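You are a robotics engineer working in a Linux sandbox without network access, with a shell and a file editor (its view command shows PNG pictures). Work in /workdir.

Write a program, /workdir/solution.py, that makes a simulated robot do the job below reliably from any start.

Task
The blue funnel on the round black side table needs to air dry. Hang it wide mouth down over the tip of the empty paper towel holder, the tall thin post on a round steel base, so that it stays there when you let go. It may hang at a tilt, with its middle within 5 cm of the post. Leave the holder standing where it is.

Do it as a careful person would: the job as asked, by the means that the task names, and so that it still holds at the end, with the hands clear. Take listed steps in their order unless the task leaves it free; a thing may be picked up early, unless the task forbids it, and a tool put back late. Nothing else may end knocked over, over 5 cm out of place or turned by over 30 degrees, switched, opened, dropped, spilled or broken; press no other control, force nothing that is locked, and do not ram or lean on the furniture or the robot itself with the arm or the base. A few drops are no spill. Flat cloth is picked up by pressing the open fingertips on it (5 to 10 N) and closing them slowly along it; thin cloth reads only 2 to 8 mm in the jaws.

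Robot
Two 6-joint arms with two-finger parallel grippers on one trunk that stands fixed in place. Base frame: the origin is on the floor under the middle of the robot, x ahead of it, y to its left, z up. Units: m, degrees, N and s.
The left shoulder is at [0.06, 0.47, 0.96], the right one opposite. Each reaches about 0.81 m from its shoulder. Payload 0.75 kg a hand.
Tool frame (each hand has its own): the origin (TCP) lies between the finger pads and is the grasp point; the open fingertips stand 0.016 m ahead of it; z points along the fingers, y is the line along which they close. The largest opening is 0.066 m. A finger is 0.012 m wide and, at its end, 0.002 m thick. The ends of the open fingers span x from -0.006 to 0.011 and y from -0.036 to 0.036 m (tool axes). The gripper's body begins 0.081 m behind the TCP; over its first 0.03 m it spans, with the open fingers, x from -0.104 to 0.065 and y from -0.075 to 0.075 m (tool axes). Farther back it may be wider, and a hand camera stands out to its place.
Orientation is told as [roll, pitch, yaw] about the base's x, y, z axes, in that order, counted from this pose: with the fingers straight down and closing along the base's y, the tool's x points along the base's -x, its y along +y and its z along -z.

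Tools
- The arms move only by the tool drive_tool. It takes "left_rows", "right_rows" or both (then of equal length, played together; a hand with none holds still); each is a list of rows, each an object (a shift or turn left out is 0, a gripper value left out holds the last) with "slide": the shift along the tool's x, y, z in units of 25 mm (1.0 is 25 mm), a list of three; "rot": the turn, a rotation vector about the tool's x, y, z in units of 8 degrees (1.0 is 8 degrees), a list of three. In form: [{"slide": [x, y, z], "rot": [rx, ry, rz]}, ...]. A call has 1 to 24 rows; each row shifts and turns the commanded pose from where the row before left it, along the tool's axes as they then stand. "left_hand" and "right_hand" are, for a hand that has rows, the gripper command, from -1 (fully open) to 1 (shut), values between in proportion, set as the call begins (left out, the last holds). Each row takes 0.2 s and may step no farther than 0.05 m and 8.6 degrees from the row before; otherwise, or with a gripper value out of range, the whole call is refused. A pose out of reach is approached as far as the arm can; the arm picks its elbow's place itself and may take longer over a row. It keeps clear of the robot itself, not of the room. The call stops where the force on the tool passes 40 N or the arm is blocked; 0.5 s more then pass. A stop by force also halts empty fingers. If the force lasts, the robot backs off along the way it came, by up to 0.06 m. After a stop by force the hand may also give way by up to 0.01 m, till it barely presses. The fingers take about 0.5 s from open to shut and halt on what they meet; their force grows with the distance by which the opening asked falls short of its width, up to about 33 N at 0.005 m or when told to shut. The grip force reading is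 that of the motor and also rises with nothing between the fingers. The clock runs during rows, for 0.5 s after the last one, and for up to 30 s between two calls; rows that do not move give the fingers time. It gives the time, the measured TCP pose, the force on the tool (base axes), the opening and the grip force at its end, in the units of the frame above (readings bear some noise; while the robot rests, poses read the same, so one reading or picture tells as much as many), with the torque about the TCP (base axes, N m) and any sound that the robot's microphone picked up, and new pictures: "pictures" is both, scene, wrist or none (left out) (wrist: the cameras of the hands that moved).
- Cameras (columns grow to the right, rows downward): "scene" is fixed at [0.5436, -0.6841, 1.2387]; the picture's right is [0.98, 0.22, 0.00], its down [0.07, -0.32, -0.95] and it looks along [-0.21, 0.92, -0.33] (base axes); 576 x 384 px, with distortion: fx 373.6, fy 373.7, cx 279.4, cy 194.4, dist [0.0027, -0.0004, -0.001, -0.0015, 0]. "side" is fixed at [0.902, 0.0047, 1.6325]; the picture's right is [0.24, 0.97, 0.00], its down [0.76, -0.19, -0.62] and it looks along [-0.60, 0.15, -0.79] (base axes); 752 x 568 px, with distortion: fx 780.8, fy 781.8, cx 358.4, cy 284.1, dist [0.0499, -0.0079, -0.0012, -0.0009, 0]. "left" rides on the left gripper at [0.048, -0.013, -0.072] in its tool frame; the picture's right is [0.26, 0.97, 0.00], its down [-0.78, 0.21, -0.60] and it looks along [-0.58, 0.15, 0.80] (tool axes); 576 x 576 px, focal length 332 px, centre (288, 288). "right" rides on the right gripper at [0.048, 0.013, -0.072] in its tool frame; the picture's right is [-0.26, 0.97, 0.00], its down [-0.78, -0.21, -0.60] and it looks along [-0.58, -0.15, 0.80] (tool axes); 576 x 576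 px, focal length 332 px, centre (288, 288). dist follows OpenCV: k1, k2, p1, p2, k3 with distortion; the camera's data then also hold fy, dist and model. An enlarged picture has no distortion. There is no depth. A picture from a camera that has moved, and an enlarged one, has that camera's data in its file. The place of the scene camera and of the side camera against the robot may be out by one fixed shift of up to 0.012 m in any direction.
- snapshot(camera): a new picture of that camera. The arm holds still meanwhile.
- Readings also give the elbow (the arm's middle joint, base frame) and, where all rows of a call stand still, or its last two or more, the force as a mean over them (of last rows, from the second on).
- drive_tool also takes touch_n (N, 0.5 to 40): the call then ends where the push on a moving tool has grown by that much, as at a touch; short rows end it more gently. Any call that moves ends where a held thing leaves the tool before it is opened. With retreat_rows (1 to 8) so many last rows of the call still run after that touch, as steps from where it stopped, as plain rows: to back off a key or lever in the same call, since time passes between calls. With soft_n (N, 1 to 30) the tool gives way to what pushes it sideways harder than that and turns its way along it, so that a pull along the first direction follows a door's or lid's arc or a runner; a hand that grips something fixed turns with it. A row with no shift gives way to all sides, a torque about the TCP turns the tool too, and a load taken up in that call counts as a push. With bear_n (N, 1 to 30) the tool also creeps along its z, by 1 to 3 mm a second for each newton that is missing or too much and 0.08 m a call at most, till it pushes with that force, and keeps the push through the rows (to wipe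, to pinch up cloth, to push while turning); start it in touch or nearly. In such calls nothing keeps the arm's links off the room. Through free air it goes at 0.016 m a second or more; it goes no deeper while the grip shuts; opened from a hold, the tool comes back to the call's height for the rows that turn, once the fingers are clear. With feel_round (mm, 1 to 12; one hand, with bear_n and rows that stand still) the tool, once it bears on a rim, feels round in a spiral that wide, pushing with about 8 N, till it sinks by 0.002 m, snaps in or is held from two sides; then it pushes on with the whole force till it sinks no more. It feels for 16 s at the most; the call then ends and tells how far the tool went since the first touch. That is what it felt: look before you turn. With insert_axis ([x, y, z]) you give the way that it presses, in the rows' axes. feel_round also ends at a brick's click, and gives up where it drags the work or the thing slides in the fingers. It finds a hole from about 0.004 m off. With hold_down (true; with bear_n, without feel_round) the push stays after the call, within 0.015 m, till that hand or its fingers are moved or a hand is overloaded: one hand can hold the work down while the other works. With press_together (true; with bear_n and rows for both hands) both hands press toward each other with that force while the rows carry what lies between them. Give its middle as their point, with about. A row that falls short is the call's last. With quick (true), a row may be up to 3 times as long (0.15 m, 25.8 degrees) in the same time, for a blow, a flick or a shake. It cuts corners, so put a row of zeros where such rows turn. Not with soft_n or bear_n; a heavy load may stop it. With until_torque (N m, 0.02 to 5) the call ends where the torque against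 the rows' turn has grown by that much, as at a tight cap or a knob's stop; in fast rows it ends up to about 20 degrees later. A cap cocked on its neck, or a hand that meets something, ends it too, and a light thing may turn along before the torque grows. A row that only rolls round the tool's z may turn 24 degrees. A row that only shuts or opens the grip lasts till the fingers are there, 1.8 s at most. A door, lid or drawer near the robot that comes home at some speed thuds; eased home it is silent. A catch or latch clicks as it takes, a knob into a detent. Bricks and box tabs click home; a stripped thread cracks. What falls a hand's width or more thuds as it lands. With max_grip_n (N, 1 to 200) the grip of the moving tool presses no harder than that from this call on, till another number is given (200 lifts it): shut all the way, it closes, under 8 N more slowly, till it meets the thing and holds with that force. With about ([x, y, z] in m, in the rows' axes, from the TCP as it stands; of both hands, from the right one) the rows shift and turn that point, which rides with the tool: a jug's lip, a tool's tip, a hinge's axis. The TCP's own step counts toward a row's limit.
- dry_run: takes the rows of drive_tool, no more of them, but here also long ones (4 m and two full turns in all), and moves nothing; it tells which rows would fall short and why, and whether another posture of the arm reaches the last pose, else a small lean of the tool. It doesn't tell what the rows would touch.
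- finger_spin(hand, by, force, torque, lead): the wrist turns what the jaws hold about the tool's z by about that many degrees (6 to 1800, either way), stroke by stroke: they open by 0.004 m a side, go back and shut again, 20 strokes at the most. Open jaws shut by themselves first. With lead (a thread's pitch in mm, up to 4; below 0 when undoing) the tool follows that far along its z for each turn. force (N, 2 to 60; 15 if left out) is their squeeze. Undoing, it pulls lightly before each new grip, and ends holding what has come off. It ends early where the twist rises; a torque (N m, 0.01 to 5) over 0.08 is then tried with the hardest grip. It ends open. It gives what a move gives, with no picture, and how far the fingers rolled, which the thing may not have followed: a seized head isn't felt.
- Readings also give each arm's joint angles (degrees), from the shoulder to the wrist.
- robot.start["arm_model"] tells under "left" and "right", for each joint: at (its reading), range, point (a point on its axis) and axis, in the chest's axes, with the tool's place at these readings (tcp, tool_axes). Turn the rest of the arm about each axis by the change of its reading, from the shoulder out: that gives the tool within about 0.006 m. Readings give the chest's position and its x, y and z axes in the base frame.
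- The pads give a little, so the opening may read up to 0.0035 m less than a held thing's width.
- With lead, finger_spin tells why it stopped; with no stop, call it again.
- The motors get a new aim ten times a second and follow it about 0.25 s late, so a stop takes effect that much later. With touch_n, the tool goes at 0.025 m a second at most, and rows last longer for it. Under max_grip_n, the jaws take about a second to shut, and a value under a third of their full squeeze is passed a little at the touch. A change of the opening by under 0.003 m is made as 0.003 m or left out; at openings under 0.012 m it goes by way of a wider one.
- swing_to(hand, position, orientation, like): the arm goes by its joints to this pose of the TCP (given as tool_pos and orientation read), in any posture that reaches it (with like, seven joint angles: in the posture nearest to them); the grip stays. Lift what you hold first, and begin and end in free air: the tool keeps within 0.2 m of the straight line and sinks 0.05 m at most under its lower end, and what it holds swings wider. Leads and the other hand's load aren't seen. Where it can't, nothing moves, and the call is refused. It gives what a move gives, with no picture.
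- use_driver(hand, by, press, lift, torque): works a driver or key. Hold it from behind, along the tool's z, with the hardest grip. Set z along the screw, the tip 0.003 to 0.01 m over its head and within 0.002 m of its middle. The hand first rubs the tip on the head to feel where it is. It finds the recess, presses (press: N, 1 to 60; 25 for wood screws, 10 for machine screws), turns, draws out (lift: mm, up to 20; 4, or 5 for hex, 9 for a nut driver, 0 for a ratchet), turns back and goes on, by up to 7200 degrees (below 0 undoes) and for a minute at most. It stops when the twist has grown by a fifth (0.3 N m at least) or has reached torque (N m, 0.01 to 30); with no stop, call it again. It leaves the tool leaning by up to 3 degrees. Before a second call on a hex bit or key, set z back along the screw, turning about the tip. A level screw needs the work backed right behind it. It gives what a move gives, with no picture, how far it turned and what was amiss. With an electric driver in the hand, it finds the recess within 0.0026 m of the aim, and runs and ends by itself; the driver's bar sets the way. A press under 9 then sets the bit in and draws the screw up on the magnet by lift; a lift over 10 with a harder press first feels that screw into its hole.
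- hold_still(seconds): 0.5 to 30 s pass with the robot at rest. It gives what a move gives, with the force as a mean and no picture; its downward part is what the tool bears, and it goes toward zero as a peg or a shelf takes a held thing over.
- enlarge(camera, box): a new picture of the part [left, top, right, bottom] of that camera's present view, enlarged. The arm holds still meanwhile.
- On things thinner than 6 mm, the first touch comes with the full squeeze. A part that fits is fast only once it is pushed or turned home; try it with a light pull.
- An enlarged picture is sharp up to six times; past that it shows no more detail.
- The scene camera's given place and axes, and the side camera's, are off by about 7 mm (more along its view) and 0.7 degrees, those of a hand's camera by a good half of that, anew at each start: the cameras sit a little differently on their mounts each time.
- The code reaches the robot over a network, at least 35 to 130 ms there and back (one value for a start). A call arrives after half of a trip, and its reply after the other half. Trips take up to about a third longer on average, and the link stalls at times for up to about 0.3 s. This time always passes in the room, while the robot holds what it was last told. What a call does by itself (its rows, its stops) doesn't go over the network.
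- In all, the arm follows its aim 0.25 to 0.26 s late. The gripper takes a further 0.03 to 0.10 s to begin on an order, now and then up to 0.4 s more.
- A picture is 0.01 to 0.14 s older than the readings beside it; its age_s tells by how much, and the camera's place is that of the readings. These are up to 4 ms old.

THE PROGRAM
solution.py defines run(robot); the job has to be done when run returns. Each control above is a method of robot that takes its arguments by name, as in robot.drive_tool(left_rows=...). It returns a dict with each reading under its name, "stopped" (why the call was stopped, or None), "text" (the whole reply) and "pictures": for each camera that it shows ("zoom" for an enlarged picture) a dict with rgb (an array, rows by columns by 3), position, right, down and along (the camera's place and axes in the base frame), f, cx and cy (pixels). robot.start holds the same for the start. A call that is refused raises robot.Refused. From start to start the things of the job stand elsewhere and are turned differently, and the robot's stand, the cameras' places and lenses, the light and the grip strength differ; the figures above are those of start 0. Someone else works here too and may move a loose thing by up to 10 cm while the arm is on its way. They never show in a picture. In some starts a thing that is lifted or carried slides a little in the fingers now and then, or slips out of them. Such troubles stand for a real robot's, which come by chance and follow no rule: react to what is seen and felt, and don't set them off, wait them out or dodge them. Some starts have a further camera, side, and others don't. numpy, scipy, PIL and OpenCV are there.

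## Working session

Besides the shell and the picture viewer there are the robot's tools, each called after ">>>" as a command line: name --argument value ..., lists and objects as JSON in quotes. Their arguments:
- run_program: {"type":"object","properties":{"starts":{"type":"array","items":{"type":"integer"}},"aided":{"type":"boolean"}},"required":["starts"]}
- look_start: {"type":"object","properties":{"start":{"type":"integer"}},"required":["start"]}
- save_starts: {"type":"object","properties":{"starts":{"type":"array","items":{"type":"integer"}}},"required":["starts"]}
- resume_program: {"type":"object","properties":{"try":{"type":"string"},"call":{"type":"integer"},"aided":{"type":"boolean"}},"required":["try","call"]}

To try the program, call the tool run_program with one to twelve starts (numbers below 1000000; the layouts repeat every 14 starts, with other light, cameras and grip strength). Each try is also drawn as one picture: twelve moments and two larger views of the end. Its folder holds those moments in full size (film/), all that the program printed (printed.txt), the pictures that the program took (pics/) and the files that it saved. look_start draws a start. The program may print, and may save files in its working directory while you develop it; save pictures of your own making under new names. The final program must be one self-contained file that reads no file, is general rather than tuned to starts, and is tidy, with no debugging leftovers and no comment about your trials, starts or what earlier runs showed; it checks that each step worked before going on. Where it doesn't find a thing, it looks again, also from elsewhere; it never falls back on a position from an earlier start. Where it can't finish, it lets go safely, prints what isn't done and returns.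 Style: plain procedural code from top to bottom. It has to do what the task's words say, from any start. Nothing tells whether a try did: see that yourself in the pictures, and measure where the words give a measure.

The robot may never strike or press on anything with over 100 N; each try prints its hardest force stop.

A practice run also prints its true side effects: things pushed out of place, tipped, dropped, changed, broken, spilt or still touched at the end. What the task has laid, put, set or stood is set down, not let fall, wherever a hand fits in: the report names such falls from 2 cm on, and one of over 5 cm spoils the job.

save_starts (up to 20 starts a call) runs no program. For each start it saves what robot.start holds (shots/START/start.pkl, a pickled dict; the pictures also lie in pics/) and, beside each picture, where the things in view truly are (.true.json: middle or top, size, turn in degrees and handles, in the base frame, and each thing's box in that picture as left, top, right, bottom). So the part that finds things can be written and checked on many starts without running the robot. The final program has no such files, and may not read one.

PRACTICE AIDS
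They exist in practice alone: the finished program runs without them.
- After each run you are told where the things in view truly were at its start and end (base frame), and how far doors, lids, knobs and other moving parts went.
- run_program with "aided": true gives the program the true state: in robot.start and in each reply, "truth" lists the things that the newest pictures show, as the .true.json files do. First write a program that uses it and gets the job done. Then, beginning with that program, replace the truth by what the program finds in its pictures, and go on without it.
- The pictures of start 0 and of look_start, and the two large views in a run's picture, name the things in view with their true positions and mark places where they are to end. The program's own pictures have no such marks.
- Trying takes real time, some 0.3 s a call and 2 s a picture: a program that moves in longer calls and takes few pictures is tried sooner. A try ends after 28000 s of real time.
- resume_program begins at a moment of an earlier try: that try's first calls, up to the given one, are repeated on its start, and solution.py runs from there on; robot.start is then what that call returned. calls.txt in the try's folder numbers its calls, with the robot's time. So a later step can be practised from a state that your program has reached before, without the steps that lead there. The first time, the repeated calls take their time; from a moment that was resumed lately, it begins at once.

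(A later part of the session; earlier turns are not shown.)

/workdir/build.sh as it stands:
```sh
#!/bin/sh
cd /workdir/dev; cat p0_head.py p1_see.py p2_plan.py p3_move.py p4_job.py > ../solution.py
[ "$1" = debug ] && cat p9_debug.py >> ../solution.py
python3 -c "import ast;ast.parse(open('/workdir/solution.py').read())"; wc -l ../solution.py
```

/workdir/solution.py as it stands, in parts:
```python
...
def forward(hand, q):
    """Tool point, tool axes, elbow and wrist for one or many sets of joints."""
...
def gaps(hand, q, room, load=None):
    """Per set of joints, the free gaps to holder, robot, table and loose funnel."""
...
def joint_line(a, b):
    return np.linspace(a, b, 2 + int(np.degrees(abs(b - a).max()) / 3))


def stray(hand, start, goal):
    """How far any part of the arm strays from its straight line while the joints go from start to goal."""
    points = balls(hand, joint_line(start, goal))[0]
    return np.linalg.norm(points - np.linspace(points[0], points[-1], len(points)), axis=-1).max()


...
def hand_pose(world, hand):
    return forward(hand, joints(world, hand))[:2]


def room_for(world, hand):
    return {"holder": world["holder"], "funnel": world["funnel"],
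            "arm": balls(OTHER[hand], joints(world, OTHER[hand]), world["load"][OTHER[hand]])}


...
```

>>> resume_program --try "030_start114" --call 17 --aided true

```text
start 114: the program ran to its end; ended at 96 s after 63 calls; force stops 0; side effects: none; picture: runs/034_start114/film.png
truly, at the start (base frame, m): funnel middle [0.309, 0.195, 0.662], turned -143.0 degrees; paper towel holder middle [0.55, 0.071, 0.776], turned 59.0 degrees
truly, at the end (base frame, m): funnel middle [0.547, 0.061, 0.956], turned -102.0 degrees; paper towel holder middle [0.55, 0.071, 0.776], turned 59.0 degrees
Done: the funnel hangs on the post.
```

```bash
cd /workdir && cat $(ls -d runs/* | tail -1)/log.txt | cut -c1-260 | head -70
```

```text
   way 0.0 [[-41, -3, 73, -2, 98, 7], [-41, -5, 73, -4, 96, 12], [-41, -7, 72, -6, 95, 16]] [1.   0.18 1.   1.  ]
   t31.5 l 2 rows  at [0.2696, 0.265, 1.1669] q [41, -18, 0, 89, 5, 96, -15] F 15 w 0.0659 
   truth [('fun', [0.339, 0.273, 0.662], -140.0), ('pap', [0.55, 0.071, 0.776], 59.0)]
  funnel 0.95 [0.3215 0.2412 0.6048] tilt 5.5
  holder 0.84 [0.5426 0.0689 0.6004] tilt 3.9
   way 0.0 [[41, -8, 71, 6, 95, -17], [41, -7, 72, 6, 95, -17], [41, -7, 72, 6, 95, -16]] [0.453 0.18  0.544 1.   ]
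   t33.4 r 1 rows  at [0.268, -0.2641, 1.1597] q [41, -18, 0, 90, 6, 95, -16] F 16 w 0.0659 
   truth [('fun', [0.339, 0.273, 0.662], -140.0), ('pap', [0.55, 0.071, 0.776], 59.0)]
  funnel none
  holder 0.92 [0.5194 0.0933 0.5998] tilt 4.2
PLAN left 50 45 0.092 (array([0.3393, 0.2794, 0.6001]), array([0., 0., 1.])) [0.531  0.0811 0.6001]
  holder 0.90 [0.5205 0.0955 0.6011] tilt 4.1
   way 0.082 [[-41, -7, 71, -5, 96, 15], [-28, 9, 111, -20, 61, 55], [-15, 24, 152, -35, 25, 95]] [0.188 0.075 0.166 0.061]
   t38.7 l 15 rows  at [0.3314, 0.3401, 0.7908] q [16, 12, 0, 138, 36, 26, -96] F 7 w 0.0659 
   truth [('fun', [0.339, 0.273, 0.662], -140.0), ('pap', [0.55, 0.071, 0.776], 59.0)]
  funnel 0.95 [0.3581 0.2809 0.6071] tilt 2.6 grip in tool [-29.1  13.8 104.6] axis [-0.25  0.   -0.97]
  holder 0.91 [0.5208 0.0951 0.6005] tilt 4.2
   way 0.12 [[-16, 23, 150, -36, 26, 96], [4, 42, 170, 92, -50, -13], [4, 47, 173, 89, -50, -8]] [0.238 0.077 0.128 0.016]
   t43.8 l 18 rows  at [0.3416, 0.3392, 0.7426] q [-4, 35, 0, 139, -89, -49, 8] F 11 w 0.0659 
   truth [('fun', [0.339, 0.273, 0.662], -140.0), ('pap', [0.55, 0.071, 0.776], 59.0)]
  funnel 0.92 [0.3652 0.2863 0.6058] tilt 1.0 grip in tool [-1.9 12.9 70.3] axis [-0.75 -0.   -0.66]
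   t45.3 l 3 rows  at [0.3588, 0.3196, 0.7237] q [0, 40, 0, 134, -84, -49, 7] F 11 w 0.0659 
  funnel 0.92 [0.363  0.2863 0.6051] tilt 0.5 grip in tool [-1.1 -3.  42.1] axis [-0.76 -0.   -0.65]
   t46.5 l 2 rows  at [0.3604, 0.2986, 0.7078] q [4, 44, 0, 132, -79, -49, 5] F 11 w 0.0659 
  funnel 0.95 [0.3611 0.2871 0.6045] tilt 0.4 grip in tool [ 1.6 -2.3 15.3] axis [-0.76 -0.   -0.64]
   t47.7 l 2 rows  at [0.3598, 0.2887, 0.6953] q [6, 47, 0, 131, -76, -49, 3] F 11 w 0.0659 
  funnel 0.95 [0.3596 0.2901 0.6045] tilt 1.4 grip in tool [-1.6 -0.2 -0.6] axis [-0.78  0.   -0.62]
   t49.3 l 3 rows {'left_hand': 0.3} at [0.361, 0.2874, 0.6953] q [7, 47, 0, 130, -75, -49, 3] F 5 w 0.023 
   t50.7 l 3 rows {'left_hand': 1} at [0.3602, 0.287, 0.6951] q [7, 47, 0, 130, -75, -49, 3] F 5 w 0.0164 
   t52.3 l 5 rows  at [0.3595, 0.2869, 0.7425] q [7, 36, 0, 134, -81, -48, 12] F 15 w 0.0164 
  funnel 0.96 [0.3573 0.2897 0.652 ] tilt 1.6 grip in tool [-0.8 -0.9 -2. ] axis [-0.78  0.01 -0.62]
  LOAD h 90.1 [-0.78  0.01 -0.62]
   way 0.168 [[-7, 48, 171, 81, -48, -12], [-7, 43, 167, 84, -48, -17], [-7, 10, 132, 114, -54, -63], [-7, -5, 93, 131, -76, -99], [-39, 31, 89, 0, 39, 1]] [0.06  0.091 0.046 1.   ]
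   t58.0 l 24 rows  at [0.4339, 0.2252, 1.2122] q [13, -11, 0, 102, -107, -54, 81] F 14 w 0.0144 
   t62.2 l 18 rows  at [0.5279, 0.0853, 1.1085] q [40, 18, 0, 71, -1, 39, 0] F 21 w 0.0144 
   truth [('fun', [0.524, 0.075, 1.073], -101.0), ('pap', [0.55, 0.071, 0.776], 59.0)]
  funnel 0.87 [0.5297 0.0887 1.0151] tilt 3.8 grip in tool [ 3.8 -1.8 -2.4] axis [-0.76 -0.03 -0.64]
  LOAD h 93.3 [-0.76 -0.03 -0.64]
   way 0.019 [[41, -6, 72, 6, 96, -16], [48, 5, 87, 1, 72, -5], [55, 16, 103, -3, 48, 7]] [0.234 0.107 0.397 0.421]
   t65.0 r 9 rows  at [0.3431, -0.0885, 1.0195] q [54, 5, 0, 97, -3, 49, 7] F 7 w 0.0659 
   truth [('fun', [0.524, 0.074, 1.074], -101.0), ('pap', [0.55, 0.071, 0.776], 59.0)]
  holder 0.91 [0.5523 0.0717 0.6022] tilt 3.2
  measured (array([0.5272, 0.0783, 0.5928]), array([ 0.0494, -0.0183,  0.9986]))
  funnel 0.71 [0.5349 0.0899 1.0065] tilt 6.6 grip in tool [-255.8  -27.2   53.9] axis [-0.39  0.01 -0.92]
  funnel 0.62 [0.5327 0.0878 1.007 ] tilt 6.5 grip in tool [-253.5  -27.1   52.2] axis [-0.39  0.01 -0.92]
WATCH depth,beside [-60.9  22.1] tilt 8.2 rel [-23.   13.2 122.5] true [-24.1  11.8 121.5] tilt 8 ERR [1.1 1.4 1. ]
   t69.9 l 5 rows  at [0.5532, 0.0698, 1.0817] q [37, 26, 0, 61, 9, 45, -4] F 23 w 0.0144 
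   t70.8 l 1 rows  at [0.554, 0.0716, 1.0814] q [37, 27, 0, 61, 9, 45, -4] F 24 w 0.0144 
  funnel 0.70 [0.5476 0.0739 0.9749] tilt 3.4 grip in tool [-248.7  -55.    82.5] axis [-0.5  -0.06 -0.86]
  funnel 0.61 [0.5446 0.0713 0.976 ] tilt 3.7 grip in tool [-245.8  -54.8   79.6] axis [-0.5  -0.06 -0.86]
WATCH depth,beside [-30.6   1.9] tilt 0.7 rel [-1.  -0.5 93.1] true [-1.1 -1.2 92.5] tilt 0 ERR [0.1 0.6 0.6]
   t74.9 l 6 rows  at [0.5567, 0.0712, 1.0478] q [37, 27, 0, 67, 10, 38, -6] F 8 w 0.0144 
   t75.8 l 1 rows  at [0.556, 0.0726, 1.0387] q [37, 27, 0, 68, 10, 37, -6] F 8 w 0.0144 
   t76.6 l 1 rows  at [0.5544, 0.0732, 1.0365] q [37, 27, 0, 68, 10, 38, -6] F 18 w 0.0144 
  funnel 0.71 [0.5436 0.0761 0.9293] tilt 3.9 grip in tool [-226.7  -51.   119.7] axis [-0.5  -0.07 -0.87]
  funnel 0.56 [0.5409 0.0734 0.9308] tilt 4.0 grip in tool [-224.2  -50.7  116.6] axis [-0.5  -0.07 -0.86]
WATCH depth,beside [14.8  3. ] tilt 1.1 rel [-2.3  0.4 47.8] true [-3.1 -0.2 47.5] tilt 1 ERR [0.8 0.6 0.3]
   t80.1 l 3 rows  at [0.5575, 0.0703, 1.019] q [37, 28, 0, 70, 11, 34, -7] F 7 w 0.0144 
   t80.9 l 1 rows  at [0.557, 0.0724, 1.012] q [37, 28, 0, 71, 12, 34, -8] F 7 w 0.0144 
  funnel 0.69 [0.5432 0.0736 0.9045] tilt 4.0 grip in tool [-213.2  -52.4  139.8] axis [-0.5  -0.07 -0.86]
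  funnel 0.66 [0.5407 0.0718 0.9057] tilt 4.1 grip in tool [-211.   -51.9  137.2] axis [-0.5  -0.07 -0.86]
WATCH depth,beside [39.8  1.9] tilt 1.1 rel [-1.1 -1.6 22.7] true [-0.9 -2.2 22.5] tilt 1 ERR [-0.2  0.6  0.2]
   t84.4 l 3 rows  at [0.5577, 0.0738, 0.9979] q [36, 29, 0, 73, 12, 32, -9] F 7 w 0.0144 
  funnel 0.70 [0.5411 0.074  0.8907] tilt 4.4 grip in tool [-205.9  -51.2  151.5] axis [-0.51 -0.07 -0.86]
  funnel 0.63 [0.5402 0.0735 0.8911] tilt 4.3 grip in tool [-204.7  -50.8  150.4] axis [-0.5  -0.07 -0.86]
WATCH depth,beside [54.4  0.9] tilt 1.4 rel [-0.7 -0.4  8.1] true [-0.9 -0.2  7.5] tilt 1 ERR [ 0.2 -0.2  0.6]
   t88.0 l 3 rows {'left_hand': 0.4} at [0.5577, 0.0741, 0.9964] q [36, 29, 0, 73, 13, 32, -9] F 5 w 0.0195 
   t89.7 l 3 rows {'left_hand': -1} at [0.5581, 0.0744, 0.9961] q [36, 29, 0, 73, 13, 31, -9] F 5 w 0.0655 
   t92.5 l 11 rows  at [0.5102, 0.1231, 1.0871] q [35, 13, 0, 79, 12, 43, -8] F 19 w 0.0655 
  funnel 0.97 [0.5468 0.0752 0.8843] tilt 1.0 grip in tool [-204.8  -49.2  156.5] axis [-0.48 -0.01 -0.88]
```

```bash
cd /workdir && cat > dev/p8_test.py <<'EOF'

_follow=follow
def follow(world,hand,way,step):
    q=np.vstack([joint_line(a,b) for a,b in zip(way,way[1:])])
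    if len(way)>2:
        print('   way',round(stray(hand,way[0],way[-1]),3),[np.degrees(w).round().astype(int).tolist() for w in way],gaps(hand,q,room_for(world,hand),world['load'][hand]).min(0).round(3))
    r=_follow(world,hand,way,step)
    miss=np.linalg.norm(hand_pose(world,hand)[0]-forward(hand,way[-1])[0])
    if miss>.028: print('   OFFWAY',round(miss,3),len(way))
    return r
_slide=slide_to
def slide_to(*a,**k):
    r=_slide(*a,**k)
    if not r: print('   NOSLIDE')
    return r
EOF
./build.sh && cat dev/p8_test.py dev/p9_debug.py >> solution.py
```

```text
1111 ../solution.py
```

>>> run_program --starts '[125,126,127,128,129,130,131,132,133,134,135,136]'

```text
start 125: the program ran to its end; ended at 61 s after 56 calls; force stops 0; side effects: none; picture: runs/035_start125/film.png
truly, at the start (base frame, m): funnel middle [0.599, -0.24, 0.662], turned 73.0 degrees; paper towel holder middle [0.425, 0.024, 0.776], turned 102.0 degrees
truly, at the end (base frame, m): funnel middle [0.424, 0.033, 0.956], turned 108.0 degrees; paper towel holder middle [0.425, 0.024, 0.776], turned 102.0 degrees
Done: the funnel hangs on the post.

start 126: the program ran to its end; ended at 62 s after 53 calls; force stops 0; side effects: none; picture: runs/035_start126/film.png
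truly, at the start (base frame, m): funnel middle [0.357, -0.023, 0.662], turned -159.0 degrees; paper towel holder middle [0.625, 0.167, 0.776], turned -107.0 degrees
truly, at the end (base frame, m): funnel middle [0.621, 0.159, 0.956], turned -116.0 degrees; paper towel holder middle [0.625, 0.167, 0.776], turned -107.0 degrees
Done: the funnel hangs on the post.

start 127: the program ran to its end; ended at 53 s after 52 calls; force stops 0; side effects: none; picture: runs/035_start127/film.png
truly, at the start (base frame, m): funnel middle [0.376, -0.079, 0.662], turned -97.0 degrees; paper towel holder middle [0.539, 0.143, 0.776], turned -72.0 degrees
truly, at the end (base frame, m): funnel middle [0.542, 0.133, 0.955], turned -73.0 degrees; paper towel holder middle [0.539, 0.143, 0.776], turned -72.0 degrees
Done: the funnel hangs on the post.

start 128: the program ran to its end; ended at 61 s after 50 calls; force stops 0; side effects: none; picture: runs/035_start128/film.png
truly, at the start (base frame, m): funnel middle [0.309, 0.195, 0.662], turned -143.0 degrees; paper towel holder middle [0.55, 0.071, 0.776], turned 59.0 degrees
truly, at the end (base frame, m): funnel middle [0.55, 0.06, 0.955], turned -87.0 degrees; paper towel holder middle [0.55, 0.071, 0.776], turned 59.0 degrees
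Done: the funnel hangs on the post.

start 129: the program ran to its end; ended at 82 s after 65 calls; force stops 0; side effects: none; picture: runs/035_start129/film.png
truly, at the start (base frame, m): funnel middle [0.263, 0.192, 0.662], turned 33.0 degrees; paper towel holder middle [0.487, 0.152, 0.776], turned -156.0 degrees
truly, at the end (base frame, m): funnel middle [0.478, 0.158, 0.955], turned 138.0 degrees; paper towel holder middle [0.487, 0.152, 0.776], turned -156.0 degrees
Done: the funnel hangs on the post.

start 130: the program ran to its end; ended at 58 s after 57 calls; force stops 0; side effects: none; picture: runs/035_start130/film.png
truly, at the start (base frame, m): funnel middle [0.398, 0.186, 0.662], turned 112.0 degrees; paper towel holder middle [0.565, 0.012, 0.776], turned 38.0 degrees
truly, at the end (base frame, m): funnel middle [0.559, 0.021, 0.956], turned 122.0 degrees; paper towel holder middle [0.565, 0.012, 0.776], turned 38.0 degrees
Done: the funnel hangs on the post.

start 131: the program ran to its end; ended at 55 s after 51 calls; force stops 0; side effects: none; picture: runs/035_start131/film.png
truly, at the start (base frame, m): funnel middle [0.368, 0.067, 0.662], turned 132.0 degrees; paper towel holder middle [0.599, -0.026, 0.776], turned 88.0 degrees
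truly, at the end (base frame, m): funnel middle [0.594, -0.018, 0.956], turned 114.0 degrees; paper towel holder middle [0.599, -0.026, 0.776], turned 88.0 degrees
Done: the funnel hangs on the post.

start 132: the program ran to its end; ended at 54 s after 54 calls; force stops 0; side effects: none; picture: runs/035_start132/film.png
truly, at the start (base frame, m): funnel middle [0.41, -0.19, 0.662], turned 1.0 degrees; paper towel holder middle [0.338, 0.002, 0.776], turned 149.0 degrees
truly, at the end (base frame, m): funnel middle [0.346, 0.006, 0.956], turned 24.0 degrees; paper towel holder middle [0.338, 0.002, 0.776], turned 149.0 degrees
Done: the funnel hangs on the post.

start 133: the program ran to its end; ended at 67 s after 62 calls; force stops 0; side effects: none; picture: runs/035_start133/film.png
truly, at the start (base frame, m): funnel middle [0.311, 0.21, 0.662], turned 93.0 degrees; paper towel holder middle [0.487, -0.056, 0.776], turned -151.0 degrees
truly, at the end (base frame, m): funnel middle [0.481, -0.049, 0.956], turned 133.0 degrees; paper towel holder middle [0.487, -0.056, 0.776], turned -151.0 degrees
Done: the funnel hangs on the post.

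start 134: the program ran to its end; ended at 79 s after 65 calls; force stops 0; side effects: none; picture: runs/035_start134/film.png
truly, at the start (base frame, m): funnel middle [0.364, 0.073, 0.662], turned -148.0 degrees; paper towel holder middle [0.699, 0.1, 0.776], turned -161.0 degrees
truly, at the end (base frame, m): funnel middle [0.694, 0.092, 0.956], turned -108.0 degrees; paper towel holder middle [0.699, 0.1, 0.776], turned -161.0 degrees
Trouble: the funnel isn't where the hand can take it as planned. | Done: the funnel hangs on the post.

start 135: the program ran to its end; ended at 77 s after 70 calls; force stops 0; side effects: none; picture: runs/035_start135/film.png
truly, at the start (base frame, m): funnel middle [0.559, -0.21, 0.662], turned 31.0 degrees; paper towel holder middle [0.546, 0.003, 0.776], turned 8.0 degrees
truly, at the end (base frame, m): funnel middle [0.554, 0.009, 0.956], turned 40.0 degrees; paper towel holder middle [0.546, 0.003, 0.776], turned 8.0 degrees
Trouble: the funnel isn't where the hand can take it as planned. | Done: the funnel hangs on the post.

start 136: the program ran to its end; ended at 76 s after 63 calls; force stops 0; side effects: none; picture: runs/035_start136/film.png
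truly, at the start (base frame, m): funnel middle [0.437, 0.215, 0.662], turned 180.0 degrees; paper towel holder middle [0.565, -0.006, 0.776], turned -46.0 degrees
truly, at the end (base frame, m): funnel middle [0.554, -0.006, 0.955], turned 179.0 degrees; paper towel holder middle [0.565, -0.006, 0.776], turned -46.0 degrees
Trouble: the funnel isn't where the hand can take it as planned. | Done: the funnel hangs on the post.
```

>>> run_program --starts '[137,138,139,140,141,142,143,144,145,146,147,148]'

```text
start 137: the program ran to its end; ended at 72 s after 65 calls; force stops 0; side effects: none; picture: runs/036_start137/film.png
truly, at the start (base frame, m): funnel middle [0.614, -0.152, 0.662], turned 48.0 degrees; paper towel holder middle [0.532, 0.082, 0.776], turned 146.0 degrees
truly, at the end (base frame, m): funnel middle [0.535, 0.09, 0.956], turned 64.0 degrees; paper towel holder middle [0.532, 0.082, 0.776], turned 145.0 degrees
Trouble: the funnel isn't where it was. | Done: the funnel hangs on the post.

start 138: the program ran to its end; ended at 66 s after 63 calls; force stops 0; side effects: none; picture: runs/036_start138/film.png
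truly, at the start (base frame, m): funnel middle [0.618, -0.214, 0.662], turned 168.0 degrees; paper towel holder middle [0.461, 0.1, 0.776], turned -156.0 degrees
truly, at the end (base frame, m): funnel middle [0.451, 0.098, 0.956], turned -167.0 degrees; paper towel holder middle [0.461, 0.1, 0.776], turned -156.0 degrees
Done: the funnel hangs on the post.

start 139: the program ran to its end; ended at 67 s after 56 calls; force stops 0; side effects: none; picture: runs/036_start139/film.png
truly, at the start (base frame, m): funnel middle [0.599, -0.24, 0.662], turned 73.0 degrees; paper towel holder middle [0.425, 0.024, 0.776], turned 102.0 degrees
truly, at the end (base frame, m): funnel middle [0.423, 0.034, 0.956], turned 105.0 degrees; paper towel holder middle [0.425, 0.024, 0.776], turned 102.0 degrees
Done: the funnel hangs on the post.

start 140: the program ran to its end; ended at 66 s after 61 calls; force stops 0; side effects: none; picture: runs/036_start140/film.png
truly, at the start (base frame, m): funnel middle [0.357, -0.023, 0.662], turned -159.0 degrees; paper towel holder middle [0.625, 0.167, 0.776], turned -107.0 degrees
truly, at the end (base frame, m): funnel middle [0.618, 0.159, 0.955], turned -130.0 degrees; paper towel holder middle [0.625, 0.167, 0.776], turned -107.0 degrees
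Done: the funnel hangs on the post.

start 141: the program ran to its end; ended at 60 s after 56 calls; force stops 0; side effects: none; picture: runs/036_start141/film.png
truly, at the start (base frame, m): funnel middle [0.376, -0.079, 0.662], turned -97.0 degrees; paper towel holder middle [0.539, 0.143, 0.776], turned -71.0 degrees
truly, at the end (base frame, m): funnel middle [0.541, 0.133, 0.956], turned -74.0 degrees; paper towel holder middle [0.539, 0.143, 0.776], turned -72.0 degrees
Done: the funnel hangs on the post.

start 142: the program ran to its end; ended at 63 s after 55 calls; force stops 0; side effects: none; picture: runs/036_start142/film.png
truly, at the start (base frame, m): funnel middle [0.309, 0.195, 0.662], turned -143.0 degrees; paper towel holder middle [0.55, 0.071, 0.776], turned 59.0 degrees
truly, at the end (base frame, m): funnel middle [0.551, 0.06, 0.955], turned -87.0 degrees; paper towel holder middle [0.55, 0.071, 0.776], turned 59.0 degrees
Done: the funnel hangs on the post.

start 143: the program ran to its end; ended at 65 s after 54 calls; force stops 0; side effects: none; picture: runs/036_start143/film.png
truly, at the start (base frame, m): funnel middle [0.263, 0.192, 0.662], turned 33.0 degrees; paper towel holder middle [0.487, 0.152, 0.776], turned -156.0 degrees
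truly, at the end (base frame, m): funnel middle [0.48, 0.158, 0.956], turned 142.0 degrees; paper towel holder middle [0.487, 0.152, 0.776], turned -156.0 degrees
Done: the funnel hangs on the post.

start 144: the program ran to its end; ended at 66 s after 58 calls; force stops 0; side effects: none; picture: runs/036_start144/film.png
truly, at the start (base frame, m): funnel middle [0.398, 0.186, 0.662], turned 112.0 degrees; paper towel holder middle [0.565, 0.012, 0.776], turned 38.0 degrees
truly, at the end (base frame, m): funnel middle [0.559, 0.02, 0.956], turned 122.0 degrees; paper towel holder middle [0.565, 0.012, 0.776], turned 38.0 degrees
Done: the funnel hangs on the post.

start 145: the program ran to its end; ended at 54 s after 51 calls; force stops 0; side effects: none; picture: runs/036_start145/film.png
truly, at the start (base frame, m): funnel middle [0.368, 0.067, 0.662], turned 132.0 degrees; paper towel holder middle [0.599, -0.026, 0.776], turned 88.0 degrees
truly, at the end (base frame, m): funnel middle [0.594, -0.019, 0.956], turned 111.0 degrees; paper towel holder middle [0.599, -0.026, 0.776], turned 88.0 degrees
Done: the funnel hangs on the post.

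start 146: the program ran to its end; ended at 76 s after 60 calls; force stops 0; side effects: none; picture: runs/036_start146/film.png
truly, at the start (base frame, m): funnel middle [0.41, -0.19, 0.662], turned 1.0 degrees; paper towel holder middle [0.338, 0.002, 0.776], turned 149.0 degrees
truly, at the end (base frame, m): funnel middle [0.347, 0.0, 0.956], turned -7.0 degrees; paper towel holder middle [0.338, 0.002, 0.776], turned 149.0 degrees
Trouble: the funnel isn't where the hand can take it as planned. | Done: the funnel hangs on the post.

start 147: the program ran to its end; ended at 60 s after 55 calls; force stops 0; side effects: none; picture: runs/036_start147/film.png
truly, at the start (base frame, m): funnel middle [0.311, 0.21, 0.662], turned 93.0 degrees; paper towel holder middle [0.487, -0.056, 0.776], turned -151.0 degrees
truly, at the end (base frame, m): funnel middle [0.48, -0.048, 0.955], turned 134.0 degrees; paper towel holder middle [0.487, -0.056, 0.776], turned -151.0 degrees
Done: the funnel hangs on the post.

start 148: the program ran to its end; ended at 73 s after 62 calls; force stops 0; side effects: none; picture: runs/036_start148/film.png
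truly, at the start (base frame, m): funnel middle [0.364, 0.073, 0.662], turned -148.0 degrees; paper towel holder middle [0.699, 0.1, 0.776], turned -161.0 degrees
truly, at the end (base frame, m): funnel middle [0.698, 0.092, 0.957], turned -93.0 degrees; paper towel holder middle [0.699, 0.1, 0.776], turned -161.0 degrees
Done: the funnel hangs on the post.
```

>>> run_program --starts '[149,150,151,152,153,154,155,156,157,158,159,160]'

```text
start 149: the program ran to its end; ended at 436 s after 340 calls; force stops 0; side effects: none; picture: runs/037_start149/film.png
truly, at the start (base frame, m): funnel middle [0.559, -0.21, 0.662], turned 31.0 degrees; paper towel holder middle [0.546, 0.003, 0.776], turned 8.0 degrees
truly, at the end (base frame, m): funnel middle [0.596, -0.151, 0.662], turned 29.0 degrees; paper towel holder middle [0.546, 0.003, 0.776], turned 8.0 degrees; round side table middle [0.63, -0.05, 0.3], turned 90.0 degrees
 free hand's camera doesn't make out the holder. | Trouble: the funnel can't be brought on to the post. | Looking again from elsewhere: the free hand's camera doesn't make out the holder. | Looking again from elsewhere: the free hand's camera doesn't make out the holder. | Looking again from elsewhere: the free hand's camera doesn't make out the holder. | Looking again from elsewhere: the free hand's camera doesn't make out the holder. | Trouble: the funnel can't be brought on to the post. | Looking again from elsewhere: the free hand's camera doesn't make out the holder. | Looking again from elsewhere: the free hand's camera doesn't make out the holder. | Looking again from elsewhere: the free hand's camera doesn't make out the holder. | Looking again from elsewhere: the free hand's camera doesn't make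 out the holder. | Trouble: the funnel can't be brought on to the post. | Looking again from elsewhere: the free hand's camera doesn't make out the holder. | Looking again from elsewhere: the free hand's camera doesn't make out the holder. | Looking again from elsewhere: the free hand's camera doesn't make out the holder. | Looking again from elsewhere: the free hand's camera doesn't make out the holder. | Trouble: the funnel can't be brought on to the post. | Looking again from elsewhere: the free hand's camera doesn't make out the holder. | Looking again from elsewhere: the free hand's camera doesn't make out the holder. | Looking again from elsewhere: the free hand's camera doesn't make out the holder. | Looking again from elsewhere: the free hand's camera doesn't make out the holder. | Trouble: the funnel can't be brought on to the post. | Looking again from elsewhere: the free hand's camera doesn't make out the holder. | Looking again from elsewhere: the free hand's camera doesn't make out the holder. | Looking again from elsewhere: the free hand's camera doesn't make out the holder. | Looking again from elsewhere: the free hand's camera doesn't make out the holder. | Trouble: the funnel can't be brought on to the post. | Looking again from elsewhere: the free hand's camera doesn't make out the holder. | Looking again from elsewhere: the free hand's camera doesn't make out the holder. | Looking again from elsewhere: the free hand's camera doesn't make out the holder. | Looking again from elsewhere: the free hand's camera doesn't make out the holder. | Trouble: the funnel can't be brought on to the post. | Not done: the funnel does not hang on the post.

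start 150: the program ran to its end; ended at 63 s after 55 calls; force stops 0; side effects: none; picture: runs/037_start150/film.png
truly, at the start (base frame, m): funnel middle [0.437, 0.215, 0.662], turned 180.0 degrees; paper towel holder middle [0.565, -0.006, 0.776], turned -46.0 degrees
truly, at the end (base frame, m): funnel middle [0.554, -0.004, 0.955], turned 167.0 degrees; paper towel holder middle [0.565, -0.006, 0.776], turned -46.0 degrees
Done: the funnel hangs on the post.

start 151: the program ran to its end; ended at 57 s after 53 calls; force stops 0; side effects: none; picture: runs/037_start151/film.png
truly, at the start (base frame, m): funnel middle [0.614, -0.152, 0.662], turned 48.0 degrees; paper towel holder middle [0.532, 0.082, 0.776], turned 146.0 degrees
truly, at the end (base frame, m): funnel middle [0.535, 0.09, 0.956], turned 67.0 degrees; paper towel holder middle [0.532, 0.082, 0.776], turned 145.0 degrees
Done: the funnel hangs on the post.

start 152: the program ran to its end; ended at 80 s after 68 calls; force stops 0; side effects: none; picture: runs/037_start152/film.png
truly, at the start (base frame, m): funnel middle [0.618, -0.214, 0.662], turned 168.0 degrees; paper towel holder middle [0.461, 0.1, 0.776], turned -156.0 degrees
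truly, at the end (base frame, m): funnel middle [0.452, 0.095, 0.956], turned -152.0 degrees; paper towel holder middle [0.461, 0.1, 0.776], turned -156.0 degrees
Trouble: the funnel isn't where the hand can take it as planned. | Done: the funnel hangs on the post.

start 153: the program ran to its end; ended at 91 s after 89 calls; force stops 0; side effects: none; picture: runs/037_start153/film.png
truly, at the start (base frame, m): funnel middle [0.599, -0.24, 0.662], turned 73.0 degrees; paper towel holder middle [0.425, 0.024, 0.776], turned 102.0 degrees
truly, at the end (base frame, m): funnel middle [0.422, 0.034, 0.956], turned 108.0 degrees; paper towel holder middle [0.425, 0.024, 0.776], turned 102.0 degrees
Trouble: the funnel slipped out of the fingers. | Done: the funnel hangs on the post.

start 154: the program ran to its end; ended at 59 s after 49 calls; force stops 0; side effects: none; picture: runs/037_start154/film.png
truly, at the start (base frame, m): funnel middle [0.357, -0.023, 0.662], turned -159.0 degrees; paper towel holder middle [0.625, 0.167, 0.776], turned -107.0 degrees
truly, at the end (base frame, m): funnel middle [0.618, 0.159, 0.956], turned -132.0 degrees; paper towel holder middle [0.625, 0.167, 0.776], turned -107.0 degrees
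Done: the funnel hangs on the post.

start 155: the program ran to its end; ended at 69 s after 52 calls; force stops 0; side effects: none; picture: runs/037_start155/film.png
truly, at the start (base frame, m): funnel middle [0.376, -0.079, 0.662], turned -97.0 degrees; paper towel holder middle [0.539, 0.143, 0.776], turned -72.0 degrees
truly, at the end (base frame, m): funnel middle [0.542, 0.133, 0.956], turned -71.0 degrees; paper towel holder middle [0.539, 0.143, 0.776], turned -72.0 degrees
Done: the funnel hangs on the post.

start 156: the program ran to its end; ended at 76 s after 58 calls; force stops 0; side effects: none; picture: runs/037_start156/film.png
truly, at the start (base frame, m): funnel middle [0.309, 0.195, 0.662], turned -143.0 degrees; paper towel holder middle [0.55, 0.071, 0.776], turned 59.0 degrees
truly, at the end (base frame, m): funnel middle [0.549, 0.06, 0.955], turned -90.0 degrees; paper towel holder middle [0.55, 0.071, 0.776], turned 59.0 degrees
Done: the funnel hangs on the post.

start 157: the program ran to its end; ended at 83 s after 62 calls; force stops 0; side effects: none; picture: runs/037_start157/film.png
truly, at the start (base frame, m): funnel middle [0.263, 0.192, 0.662], turned 33.0 degrees; paper towel holder middle [0.487, 0.152, 0.776], turned -156.0 degrees
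truly, at the end (base frame, m): funnel middle [0.48, 0.159, 0.956], turned 138.0 degrees; paper towel holder middle [0.487, 0.152, 0.776], turned -156.0 degrees
Done: the funnel hangs on the post.

start 158: the program ran to its end; ended at 60 s after 57 calls; force stops 0; side effects: none; picture: runs/037_start158/film.png
truly, at the start (base frame, m): funnel middle [0.398, 0.186, 0.662], turned 112.0 degrees; paper towel holder middle [0.565, 0.012, 0.776], turned 38.0 degrees
truly, at the end (base frame, m): funnel middle [0.559, 0.022, 0.955], turned 118.0 degrees; paper towel holder middle [0.565, 0.012, 0.776], turned 38.0 degrees
Done: the funnel hangs on the post.

start 159: the program ran to its end; ended at 58 s after 55 calls; force stops 0; side effects: none; picture: runs/037_start159/film.png
truly, at the start (base frame, m): funnel middle [0.368, 0.067, 0.662], turned 132.0 degrees; paper towel holder middle [0.599, -0.026, 0.776], turned 88.0 degrees
truly, at the end (base frame, m): funnel middle [0.588, -0.02, 0.954], turned 155.0 degrees; paper towel holder middle [0.599, -0.026, 0.776], turned 88.0 degrees
Done: the funnel hangs on the post.

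start 160: the program ran to its end; ended at 74 s after 61 calls; force stops 0; side effects: none; picture: runs/037_start160/film.png
truly, at the start (base frame, m): funnel middle [0.41, -0.19, 0.662], turned 1.0 degrees; paper towel holder middle [0.338, 0.002, 0.776], turned 149.0 degrees
truly, at the end (base frame, m): funnel middle [0.346, -0.003, 0.956], turned -33.0 degrees; paper towel holder middle [0.338, 0.002, 0.776], turned 149.0 degrees
Trouble: the funnel isn't where it was. | Done: the funnel hangs on the post.
```

```bash
cd /workdir && grep -v "^   way" runs/037_start149/log.txt | cut -c1-190 | sed -n 1,90p; ls runs/037_start149/pics | grep png | head -70 | tr '\n' ' '
```

```text
  funnel 0.95 [ 0.5457 -0.2294  0.5975] tilt 1.9
  holder none
  funnel none
  holder none
   t3.5 l 12 rows  at [0.2493, 0.2541, 1.1765] q [40, -25, 0, 96, 12, 86, -24] F 15 w 0.0659 
  funnel none
  holder none
   t5.2 r 5 rows  at [0.3172, -0.2729, 1.1475] q [38, -7, 0, 81, -1, 103, 10] F 17 w 0.0659 
  funnel 0.93 [ 0.541  -0.2281  0.5965] tilt 1.9
  holder 0.34 [ 0.5462 -0.1239  0.5386] tilt 10.8
   t7.0 l 3 rows  at [0.2654, 0.2679, 1.1627] q [40, -19, 0, 91, 6, 95, -17] F 16 w 0.0659 
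  funnel none
  holder none
   t9.2 r 6 rows  at [0.2705, -0.2674, 1.1636] q [40, -18, 0, 90, 6, 96, -16] F 16 w 0.0659 
  funnel 0.92 [ 0.549  -0.226   0.5983] tilt 1.9
  holder 0.86 [0.5439 0.0167 0.6007] tilt 2.2
PLAN right 60 0 0.092 (array([ 0.5559, -0.2032,  0.6007]), array([0., 0., 1.])) [0.5439 0.0167 0.6007]
  holder none
   t13.8 r 16 rows  at [0.4819, -0.2337, 0.7862] q [29, 30, 0, 108, 2, 18, -2] F 7 w 0.0659 
  funnel 0.91 [ 0.5509 -0.2258  0.5979] tilt 2.1 grip in tool [-20.5 -25.  114.2] axis [-0.43  0.03 -0.9 ]
  holder none
   t16.5 r 9 rows  at [0.4957, -0.2528, 0.7214] q [26, 48, 0, 122, -2, -49, -1] F 11 w 0.0659 
  funnel 1.00 [ 0.5531 -0.2253  0.5945] tilt 5.6 grip in tool [-7.2  0.8 79.1] axis [-0.9   0.01 -0.43]
   t17.9 r 3 rows  at [0.5274, -0.2353, 0.7073] q [26, 52, 0, 113, -3, -46, -2] F 13 w 0.0659 
  funnel 1.00 [ 0.5475 -0.2285  0.5972] tilt 8.6 grip in tool [-1.3 -0.2 38.7] axis [-0.93 -0.   -0.37]
   t19.1 r 2 rows  at [0.5463, -0.2264, 0.6976] q [26, 55, 0, 107, -3, -43, -1] F 13 w 0.0659 
  funnel 1.00 [ 0.5505 -0.2274  0.5974] tilt 6.1 grip in tool [ 1.6  0.5 14.3] axis [-0.91 -0.   -0.41]
   t20.0 r 1 rows  at [0.5575, -0.2215, 0.6889] q [26, 57, 0, 104, -3, -41, -1] F 14 w 0.0659 
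  funnel 1.00 [ 0.5529 -0.2257  0.5974] tilt 4.4 grip in tool [ 0.2  2.1 -0.9] axis [-0.9   0.   -0.44]
   t21.6 r 3 rows {'right_hand': 0.3} at [0.5574, -0.2215, 0.6866] q [26, 58, 0, 103, -3, -41, -1] F 12 w 0.023 
   t23.0 r 3 rows {'right_hand': 1} at [0.5576, -0.2212, 0.6867] q [26, 58, 0, 103, -3, -41, -1] F 12 w 0.0157 
   t24.6 r 5 rows  at [0.5529, -0.2233, 0.7234] q [26, 50, 0, 108, -3, -37, -1] F 17 w 0.0154 
  funnel 0.98 [ 0.5513 -0.2349  0.635 ] tilt 4.5 grip in tool [-2.8 -5.5 -2.8] axis [-0.89  0.   -0.46]
  LOAD h 88.2 [-0.89  0.   -0.46]
   t30.1 r 24 rows  at [0.5574, -0.1111, 1.1372] q [36, 16, 0, 75, 1, 28, -2] F 20 w 0.0154 
   t31.9 r 6 rows  at [0.5343, 0.0164, 1.1193] q [46, 30, 0, 56, -2, 30, 2] F 26 w 0.0154 
  funnel 1.00 [0.5388 0.012  1.0302] tilt 0.4 grip in tool [-2.  -5.3 -2. ] axis [-0.89  0.   -0.45]
  LOAD h 89.3 [-0.89  0.   -0.45]
   t34.1 l 7 rows  at [0.3364, 0.1665, 1.0198] q [49, -7, 0, 111, -4, 47, 8] F 7 w 0.0659 
  holder none
Looking again from elsewhere: the free hand's camera doesn't make out the holder.
   t35.1 r 1 rows  at [0.5348, 0.0171, 1.1199] q [46, 30, 0, 56, -2, 30, 2] F 21 w 0.0154 
   t35.9 r 1 rows  at [0.539, 0.0222, 1.1046] q [46, 32, 0, 56, -2, 29, 2] F 24 w 0.0154 
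  funnel 0.99 [0.5429 0.0176 1.015 ] tilt 0.1 grip in tool [-1.3 -5.5 -1.8] axis [-0.89 -0.   -0.45]
  LOAD h 90.0 [-0.89 -0.   -0.45]
   t38.2 l 7 rows  at [0.3959, 0.2256, 1.0085] q [28, -3, 0, 108, 21, 53, -44] F 16 w 0.0659 
  holder none
Looking again from elsewhere: the free hand's camera doesn't make out the holder.
   t39.1 r 1 rows  at [0.5395, 0.0222, 1.1042] q [46, 32, 0, 56, -2, 29, 2] F 14 w 0.0154 
   t40.0 r 1 rows  at [0.5408, 0.0212, 1.1037] q [46, 32, 0, 56, -1, 29, 1] F 8 w 0.0154 
  funnel 0.99 [0.5444 0.0166 1.0147] tilt 0.1 grip in tool [-2.3 -5.8 -2.6] axis [-0.89 -0.   -0.45]
  LOAD h 88.8 [-0.89 -0.   -0.45]
   t43.5 l 14 rows  at [0.2338, 0.1053, 1.0162] q [77, -3, 0, 108, -30, 59, 66] F 3 w 0.0659 
  holder none
Looking again from elsewhere: the free hand's camera doesn't make out the holder.
   t44.5 r 1 rows  at [0.5414, 0.0207, 1.1031] q [46, 32, 0, 56, -1, 29, 1] F 6 w 0.0154 
   t45.3 r 1 rows  at [0.5406, 0.0216, 1.1028] q [46, 32, 0, 56, 0, 29, 0] F 6 w 0.0154 
  funnel 1.00 [0.5456 0.0177 1.0138] tilt 0.7 grip in tool [-2.7 -5.6 -2.4] axis [-0.89  0.   -0.47]
  LOAD h 88.5 [-0.89  0.   -0.47]
   t47.5 l 7 rows  at [0.2805, 0.205, 1.0177] q [54, -20, 0, 125, -8, 45, 15] F 14 w 0.0659 
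  holder none
Looking again from elsewhere: the free hand's camera doesn't make out the holder.
   t48.4 r 1 rows  at [0.5409, 0.0216, 1.1022] q [46, 32, 0, 56, 0, 29, 0] F 11 w 0.0154 
Trouble: the funnel can't be brought on to the post.
   t53.8 r 24 rows  at [0.5649, -0.2075, 0.8453] q [27, 32, 0, 109, -1, -22, -1] F 14 w 0.0154 
   t55.4 r 5 rows  at [0.5575, -0.2094, 0.7395] q [28, 49, 0, 107, 0, -35, -2] F 13 w 0.0154 
   t57.4 r 7 rows  at [0.5573, -0.2089, 0.6866] q [27, 58, 0, 102, -2, -40, -2] F 15 w 0.0154 
   t58.8 r 3 rows {'right_hand': 0.4} at [0.5574, -0.2092, 0.6854] q [27, 58, 0, 102, -2, -40, -2] F 12 w 0.0195 
   t60.4 r 3 rows {'right_hand': -1} at [0.5576, -0.2089, 0.6854] q [27, 58, 0, 102, -2, -40, -2] F 10 w 0.0659 
   t63.2 r 11 rows  at [0.48, -0.2525, 0.7614] q [27, 39, 0, 128, -2, -45, -2] F 16 w 0.0659 
   t65.2 l 7 rows  at [0.2771, 0.2654, 1.1628] q [40, -18, 0, 90, 5, 94, -11] F 16 w 0.0659 
  funnel none
  holder none
   t70.0 r 20 rows  at [0.2699, -0.2635, 1.1627] q [42, -20, 0, 92, 4, 92, -12] F 9 w 0.0659 
  funnel 0.91 [ 0.554  -0.2228  0.5957] tilt 2.0
  holder 0.85 [0.5456 0.0167 0.601 ] tilt 2.4
PLAN right 60 0 0.092 (array([ 0.5613, -0.1976,  0.601 ]), array([0., 0., 1.])) [0.5456 0.0167 0.601 ]
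  holder none
   t74.8 r 16 rows  at [0.489, -0.2271, 0.792] q [29, 30, 0, 106, 2, 20, -1] F 6 w 0.0659 
  funnel 0.87 [ 0.5537 -0.2208  0.5981] tilt 2.1 grip in tool [-13.3 -24.5 117.8] axis [-0.43  0.04 -0.9 ]
  holder none
   t77.5 r 9 rows  at [0.4996, -0.2484, 0.7213] q [26, 48, 0, 121, -2, -48, -1] F 9 w 0.0659 
  funnel 0.98 [ 0.5555 -0.2203  0.5947] tilt 6.4 grip in tool [-6.4  1.7 79.1] axis [-0.91  0.01 -0.42]
   t79.0 r 3 rows  at [0.5314, -0.2311, 0.7073] q [26, 52, 0, 112, -3, -44, -2] F 14 w 0.0659 
  funnel 0.99 [ 0.5527 -0.222   0.5968] tilt 7.4 grip in tool [-0.9  1.7 38.5] axis [-0.92  0.   -0.39]
   t80.1 r 2 rows  at [0.5482, -0.2209, 0.6962] q [26, 56, 0, 106, -3, -42, -2] F 13 w 0.0659 
  funnel 1.00 [ 0.5551 -0.2209  0.5973] tilt 5.1 grip in tool [-0.3  0.5 14.7] axis [-0.9  -0.   -0.43]
   t81.0 r 1 rows  at [0.5595, -0.2142, 0.6891] q [26, 58, 0, 102, -3, -40, -2] F 15 w 0.0659 
  funnel 1.00 [ 0.5571 -0.2202  0.5975] tilt 4.1 grip in tool [-0.7 -0.5 -0.5] axis [-0.89  0.   -0.45]
   t82.6 r 3 rows {'right_hand': 0.3} at [0.5595, -0.2138, 0.6877] q [26, 58, 0, 102, -3, -40, -1] F 12 w 0.023 
000_left.png 000_right.png 000_scene.png 000_side.png 002_left.png 005_right.png 007_left.png 009_right.png 010_left.png 013_right.png 014_left.png 016_right.png 018_right.png 021_right.png 023_right.png 028_right.png 032_right.png 034_left.png 038_right.png 040_left.png 043_right.png 046_left.png 049_right.png 051_left.png 062_left.png 065_right.png 066_left.png 068_right.png 069_left.png 072_right.png 074_right.png 077_right.png 079_right.png 084_right.png 088_right.png 090_left.png 094_right.png 096_left.png 099_right.png 102_left.png 105_right.png 107_left.png 118_left.png 121_right.png 123_left.png 125_right.png 126_left.png 129_right.png 132_right.png 134_right.png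 136_right.png 141_right.png 145_right.png 147_left.png 150_right.png 152_left.png 155_right.png 158_left.png 161_right.png 163_left.png 174_left.png 176_right.png 178_left.png 181_right.png 182_left.png 184_right.png 187_right.png 189_right.png 191_right.png 196_right.png 
```

```bash
cd /workdir && grep -H "short\|OFFWAY\|NOSLIDE" runs/03[567]*/log.txt | cut -c1-300
```

```text
runs/035_start129/log.txt:   t45.5 l 19 rows  at [0.5708, 0.2915, 1.1811] q [19, -2, 0, 102, -70, -1, 40] F 14 w 0.0143 ["left hand out of reach, approached as far as the arm can: row 11 (row 11: the arm can't take that pose from this posture; short by 0.013 m and 5.0 degrees)"]
runs/035_start129/log.txt:   OFFWAY 0.185 4
runs/035_start129/log.txt:   t46.2 l 12 rows  at [0.5708, 0.2904, 1.181] q [19, -2, 0, 102, -70, -1, 41] F 15 w 0.0143 ["left hand out of reach, approached as far as the arm can: row 1 (row 1: the arm can't take that pose from this posture; short by 0.005 m and 4.0 degrees)"]
runs/035_start129/log.txt:   OFFWAY 0.185 3
runs/035_start133/log.txt:   t36.2 l 19 rows  at [0.5269, 0.0529, 1.2714] q [41, 13, 0, 73, -65, -1, 54] F 15 w 0.0135 ["left hand out of reach, approached as far as the arm can: row 10 (row 10: the arm can't take that pose from this posture; short by 0.022 m and 5.0 degrees)"]
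runs/035_start133/log.txt:   OFFWAY 0.211 5
runs/036_start141/log.txt:   t26.6 l 13 rows  at [0.3827, -0.1242, 0.6914] q [62, 67, 0, 64, 61, -1, -58] F 18 w 0.0158 ["left hand out of reach, approached as far as the arm can: row 6 (row 6: the arm can't take that pose from this posture; short by 0.003 m and 0.0 degrees)"]
runs/036_start141/log.txt:   OFFWAY 0.056 2
runs/036_start148/log.txt:   t36.2 l 15 rows  at [0.6036, 0.096, 1.2362] q [34, 20, 0, 68, -73, -1, 68] F 16 w 0.0144 ["left hand out of reach, approached as far as the arm can: row 8 (row 8: the arm can't take that pose from this posture; short by 0.007 m and 1.0 degrees)"]
runs/036_start148/log.txt:   OFFWAY 0.155 5
runs/036_start148/log.txt:   t37.0 l 10 rows  at [0.608, 0.0977, 1.235] q [34, 21, 0, 67, -74, -1, 69] F 15 w 0.0144 ["left hand out of reach, approached as far as the arm can: row 1 (row 1: the arm can't take that pose from this posture; short by 0.014 m and 3.0 degrees)"]
runs/036_start148/log.txt:   OFFWAY 0.152 3
runs/037_start157/log.txt:   t46.4 l 24 rows  at [0.5383, 0.1596, 1.2696] q [32, 2, 0, 87, -57, -2, 39] F 11 w 0.0167 ["left hand out of reach, approached as far as the arm can: row 17 (row 17: the arm can't take that pose from this posture; short by 0.012 m and 4.0 degrees)"]
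runs/037_start157/log.txt:   OFFWAY 0.172 5
```

```bash
cd /workdir && python3 -c "
import cv2,numpy as np
ims=[cv2.imread(f'runs/037_start149/pics/{n}.png') for n in ('007_left','009_right','034_left','040_left','046_left','051_left')]
im=np.vstack([np.hstack(ims[:3]),np.hstack(ims[3:])]); cv2.imwrite('/tmp/v.png',im)"
```

```text
(no output)
```

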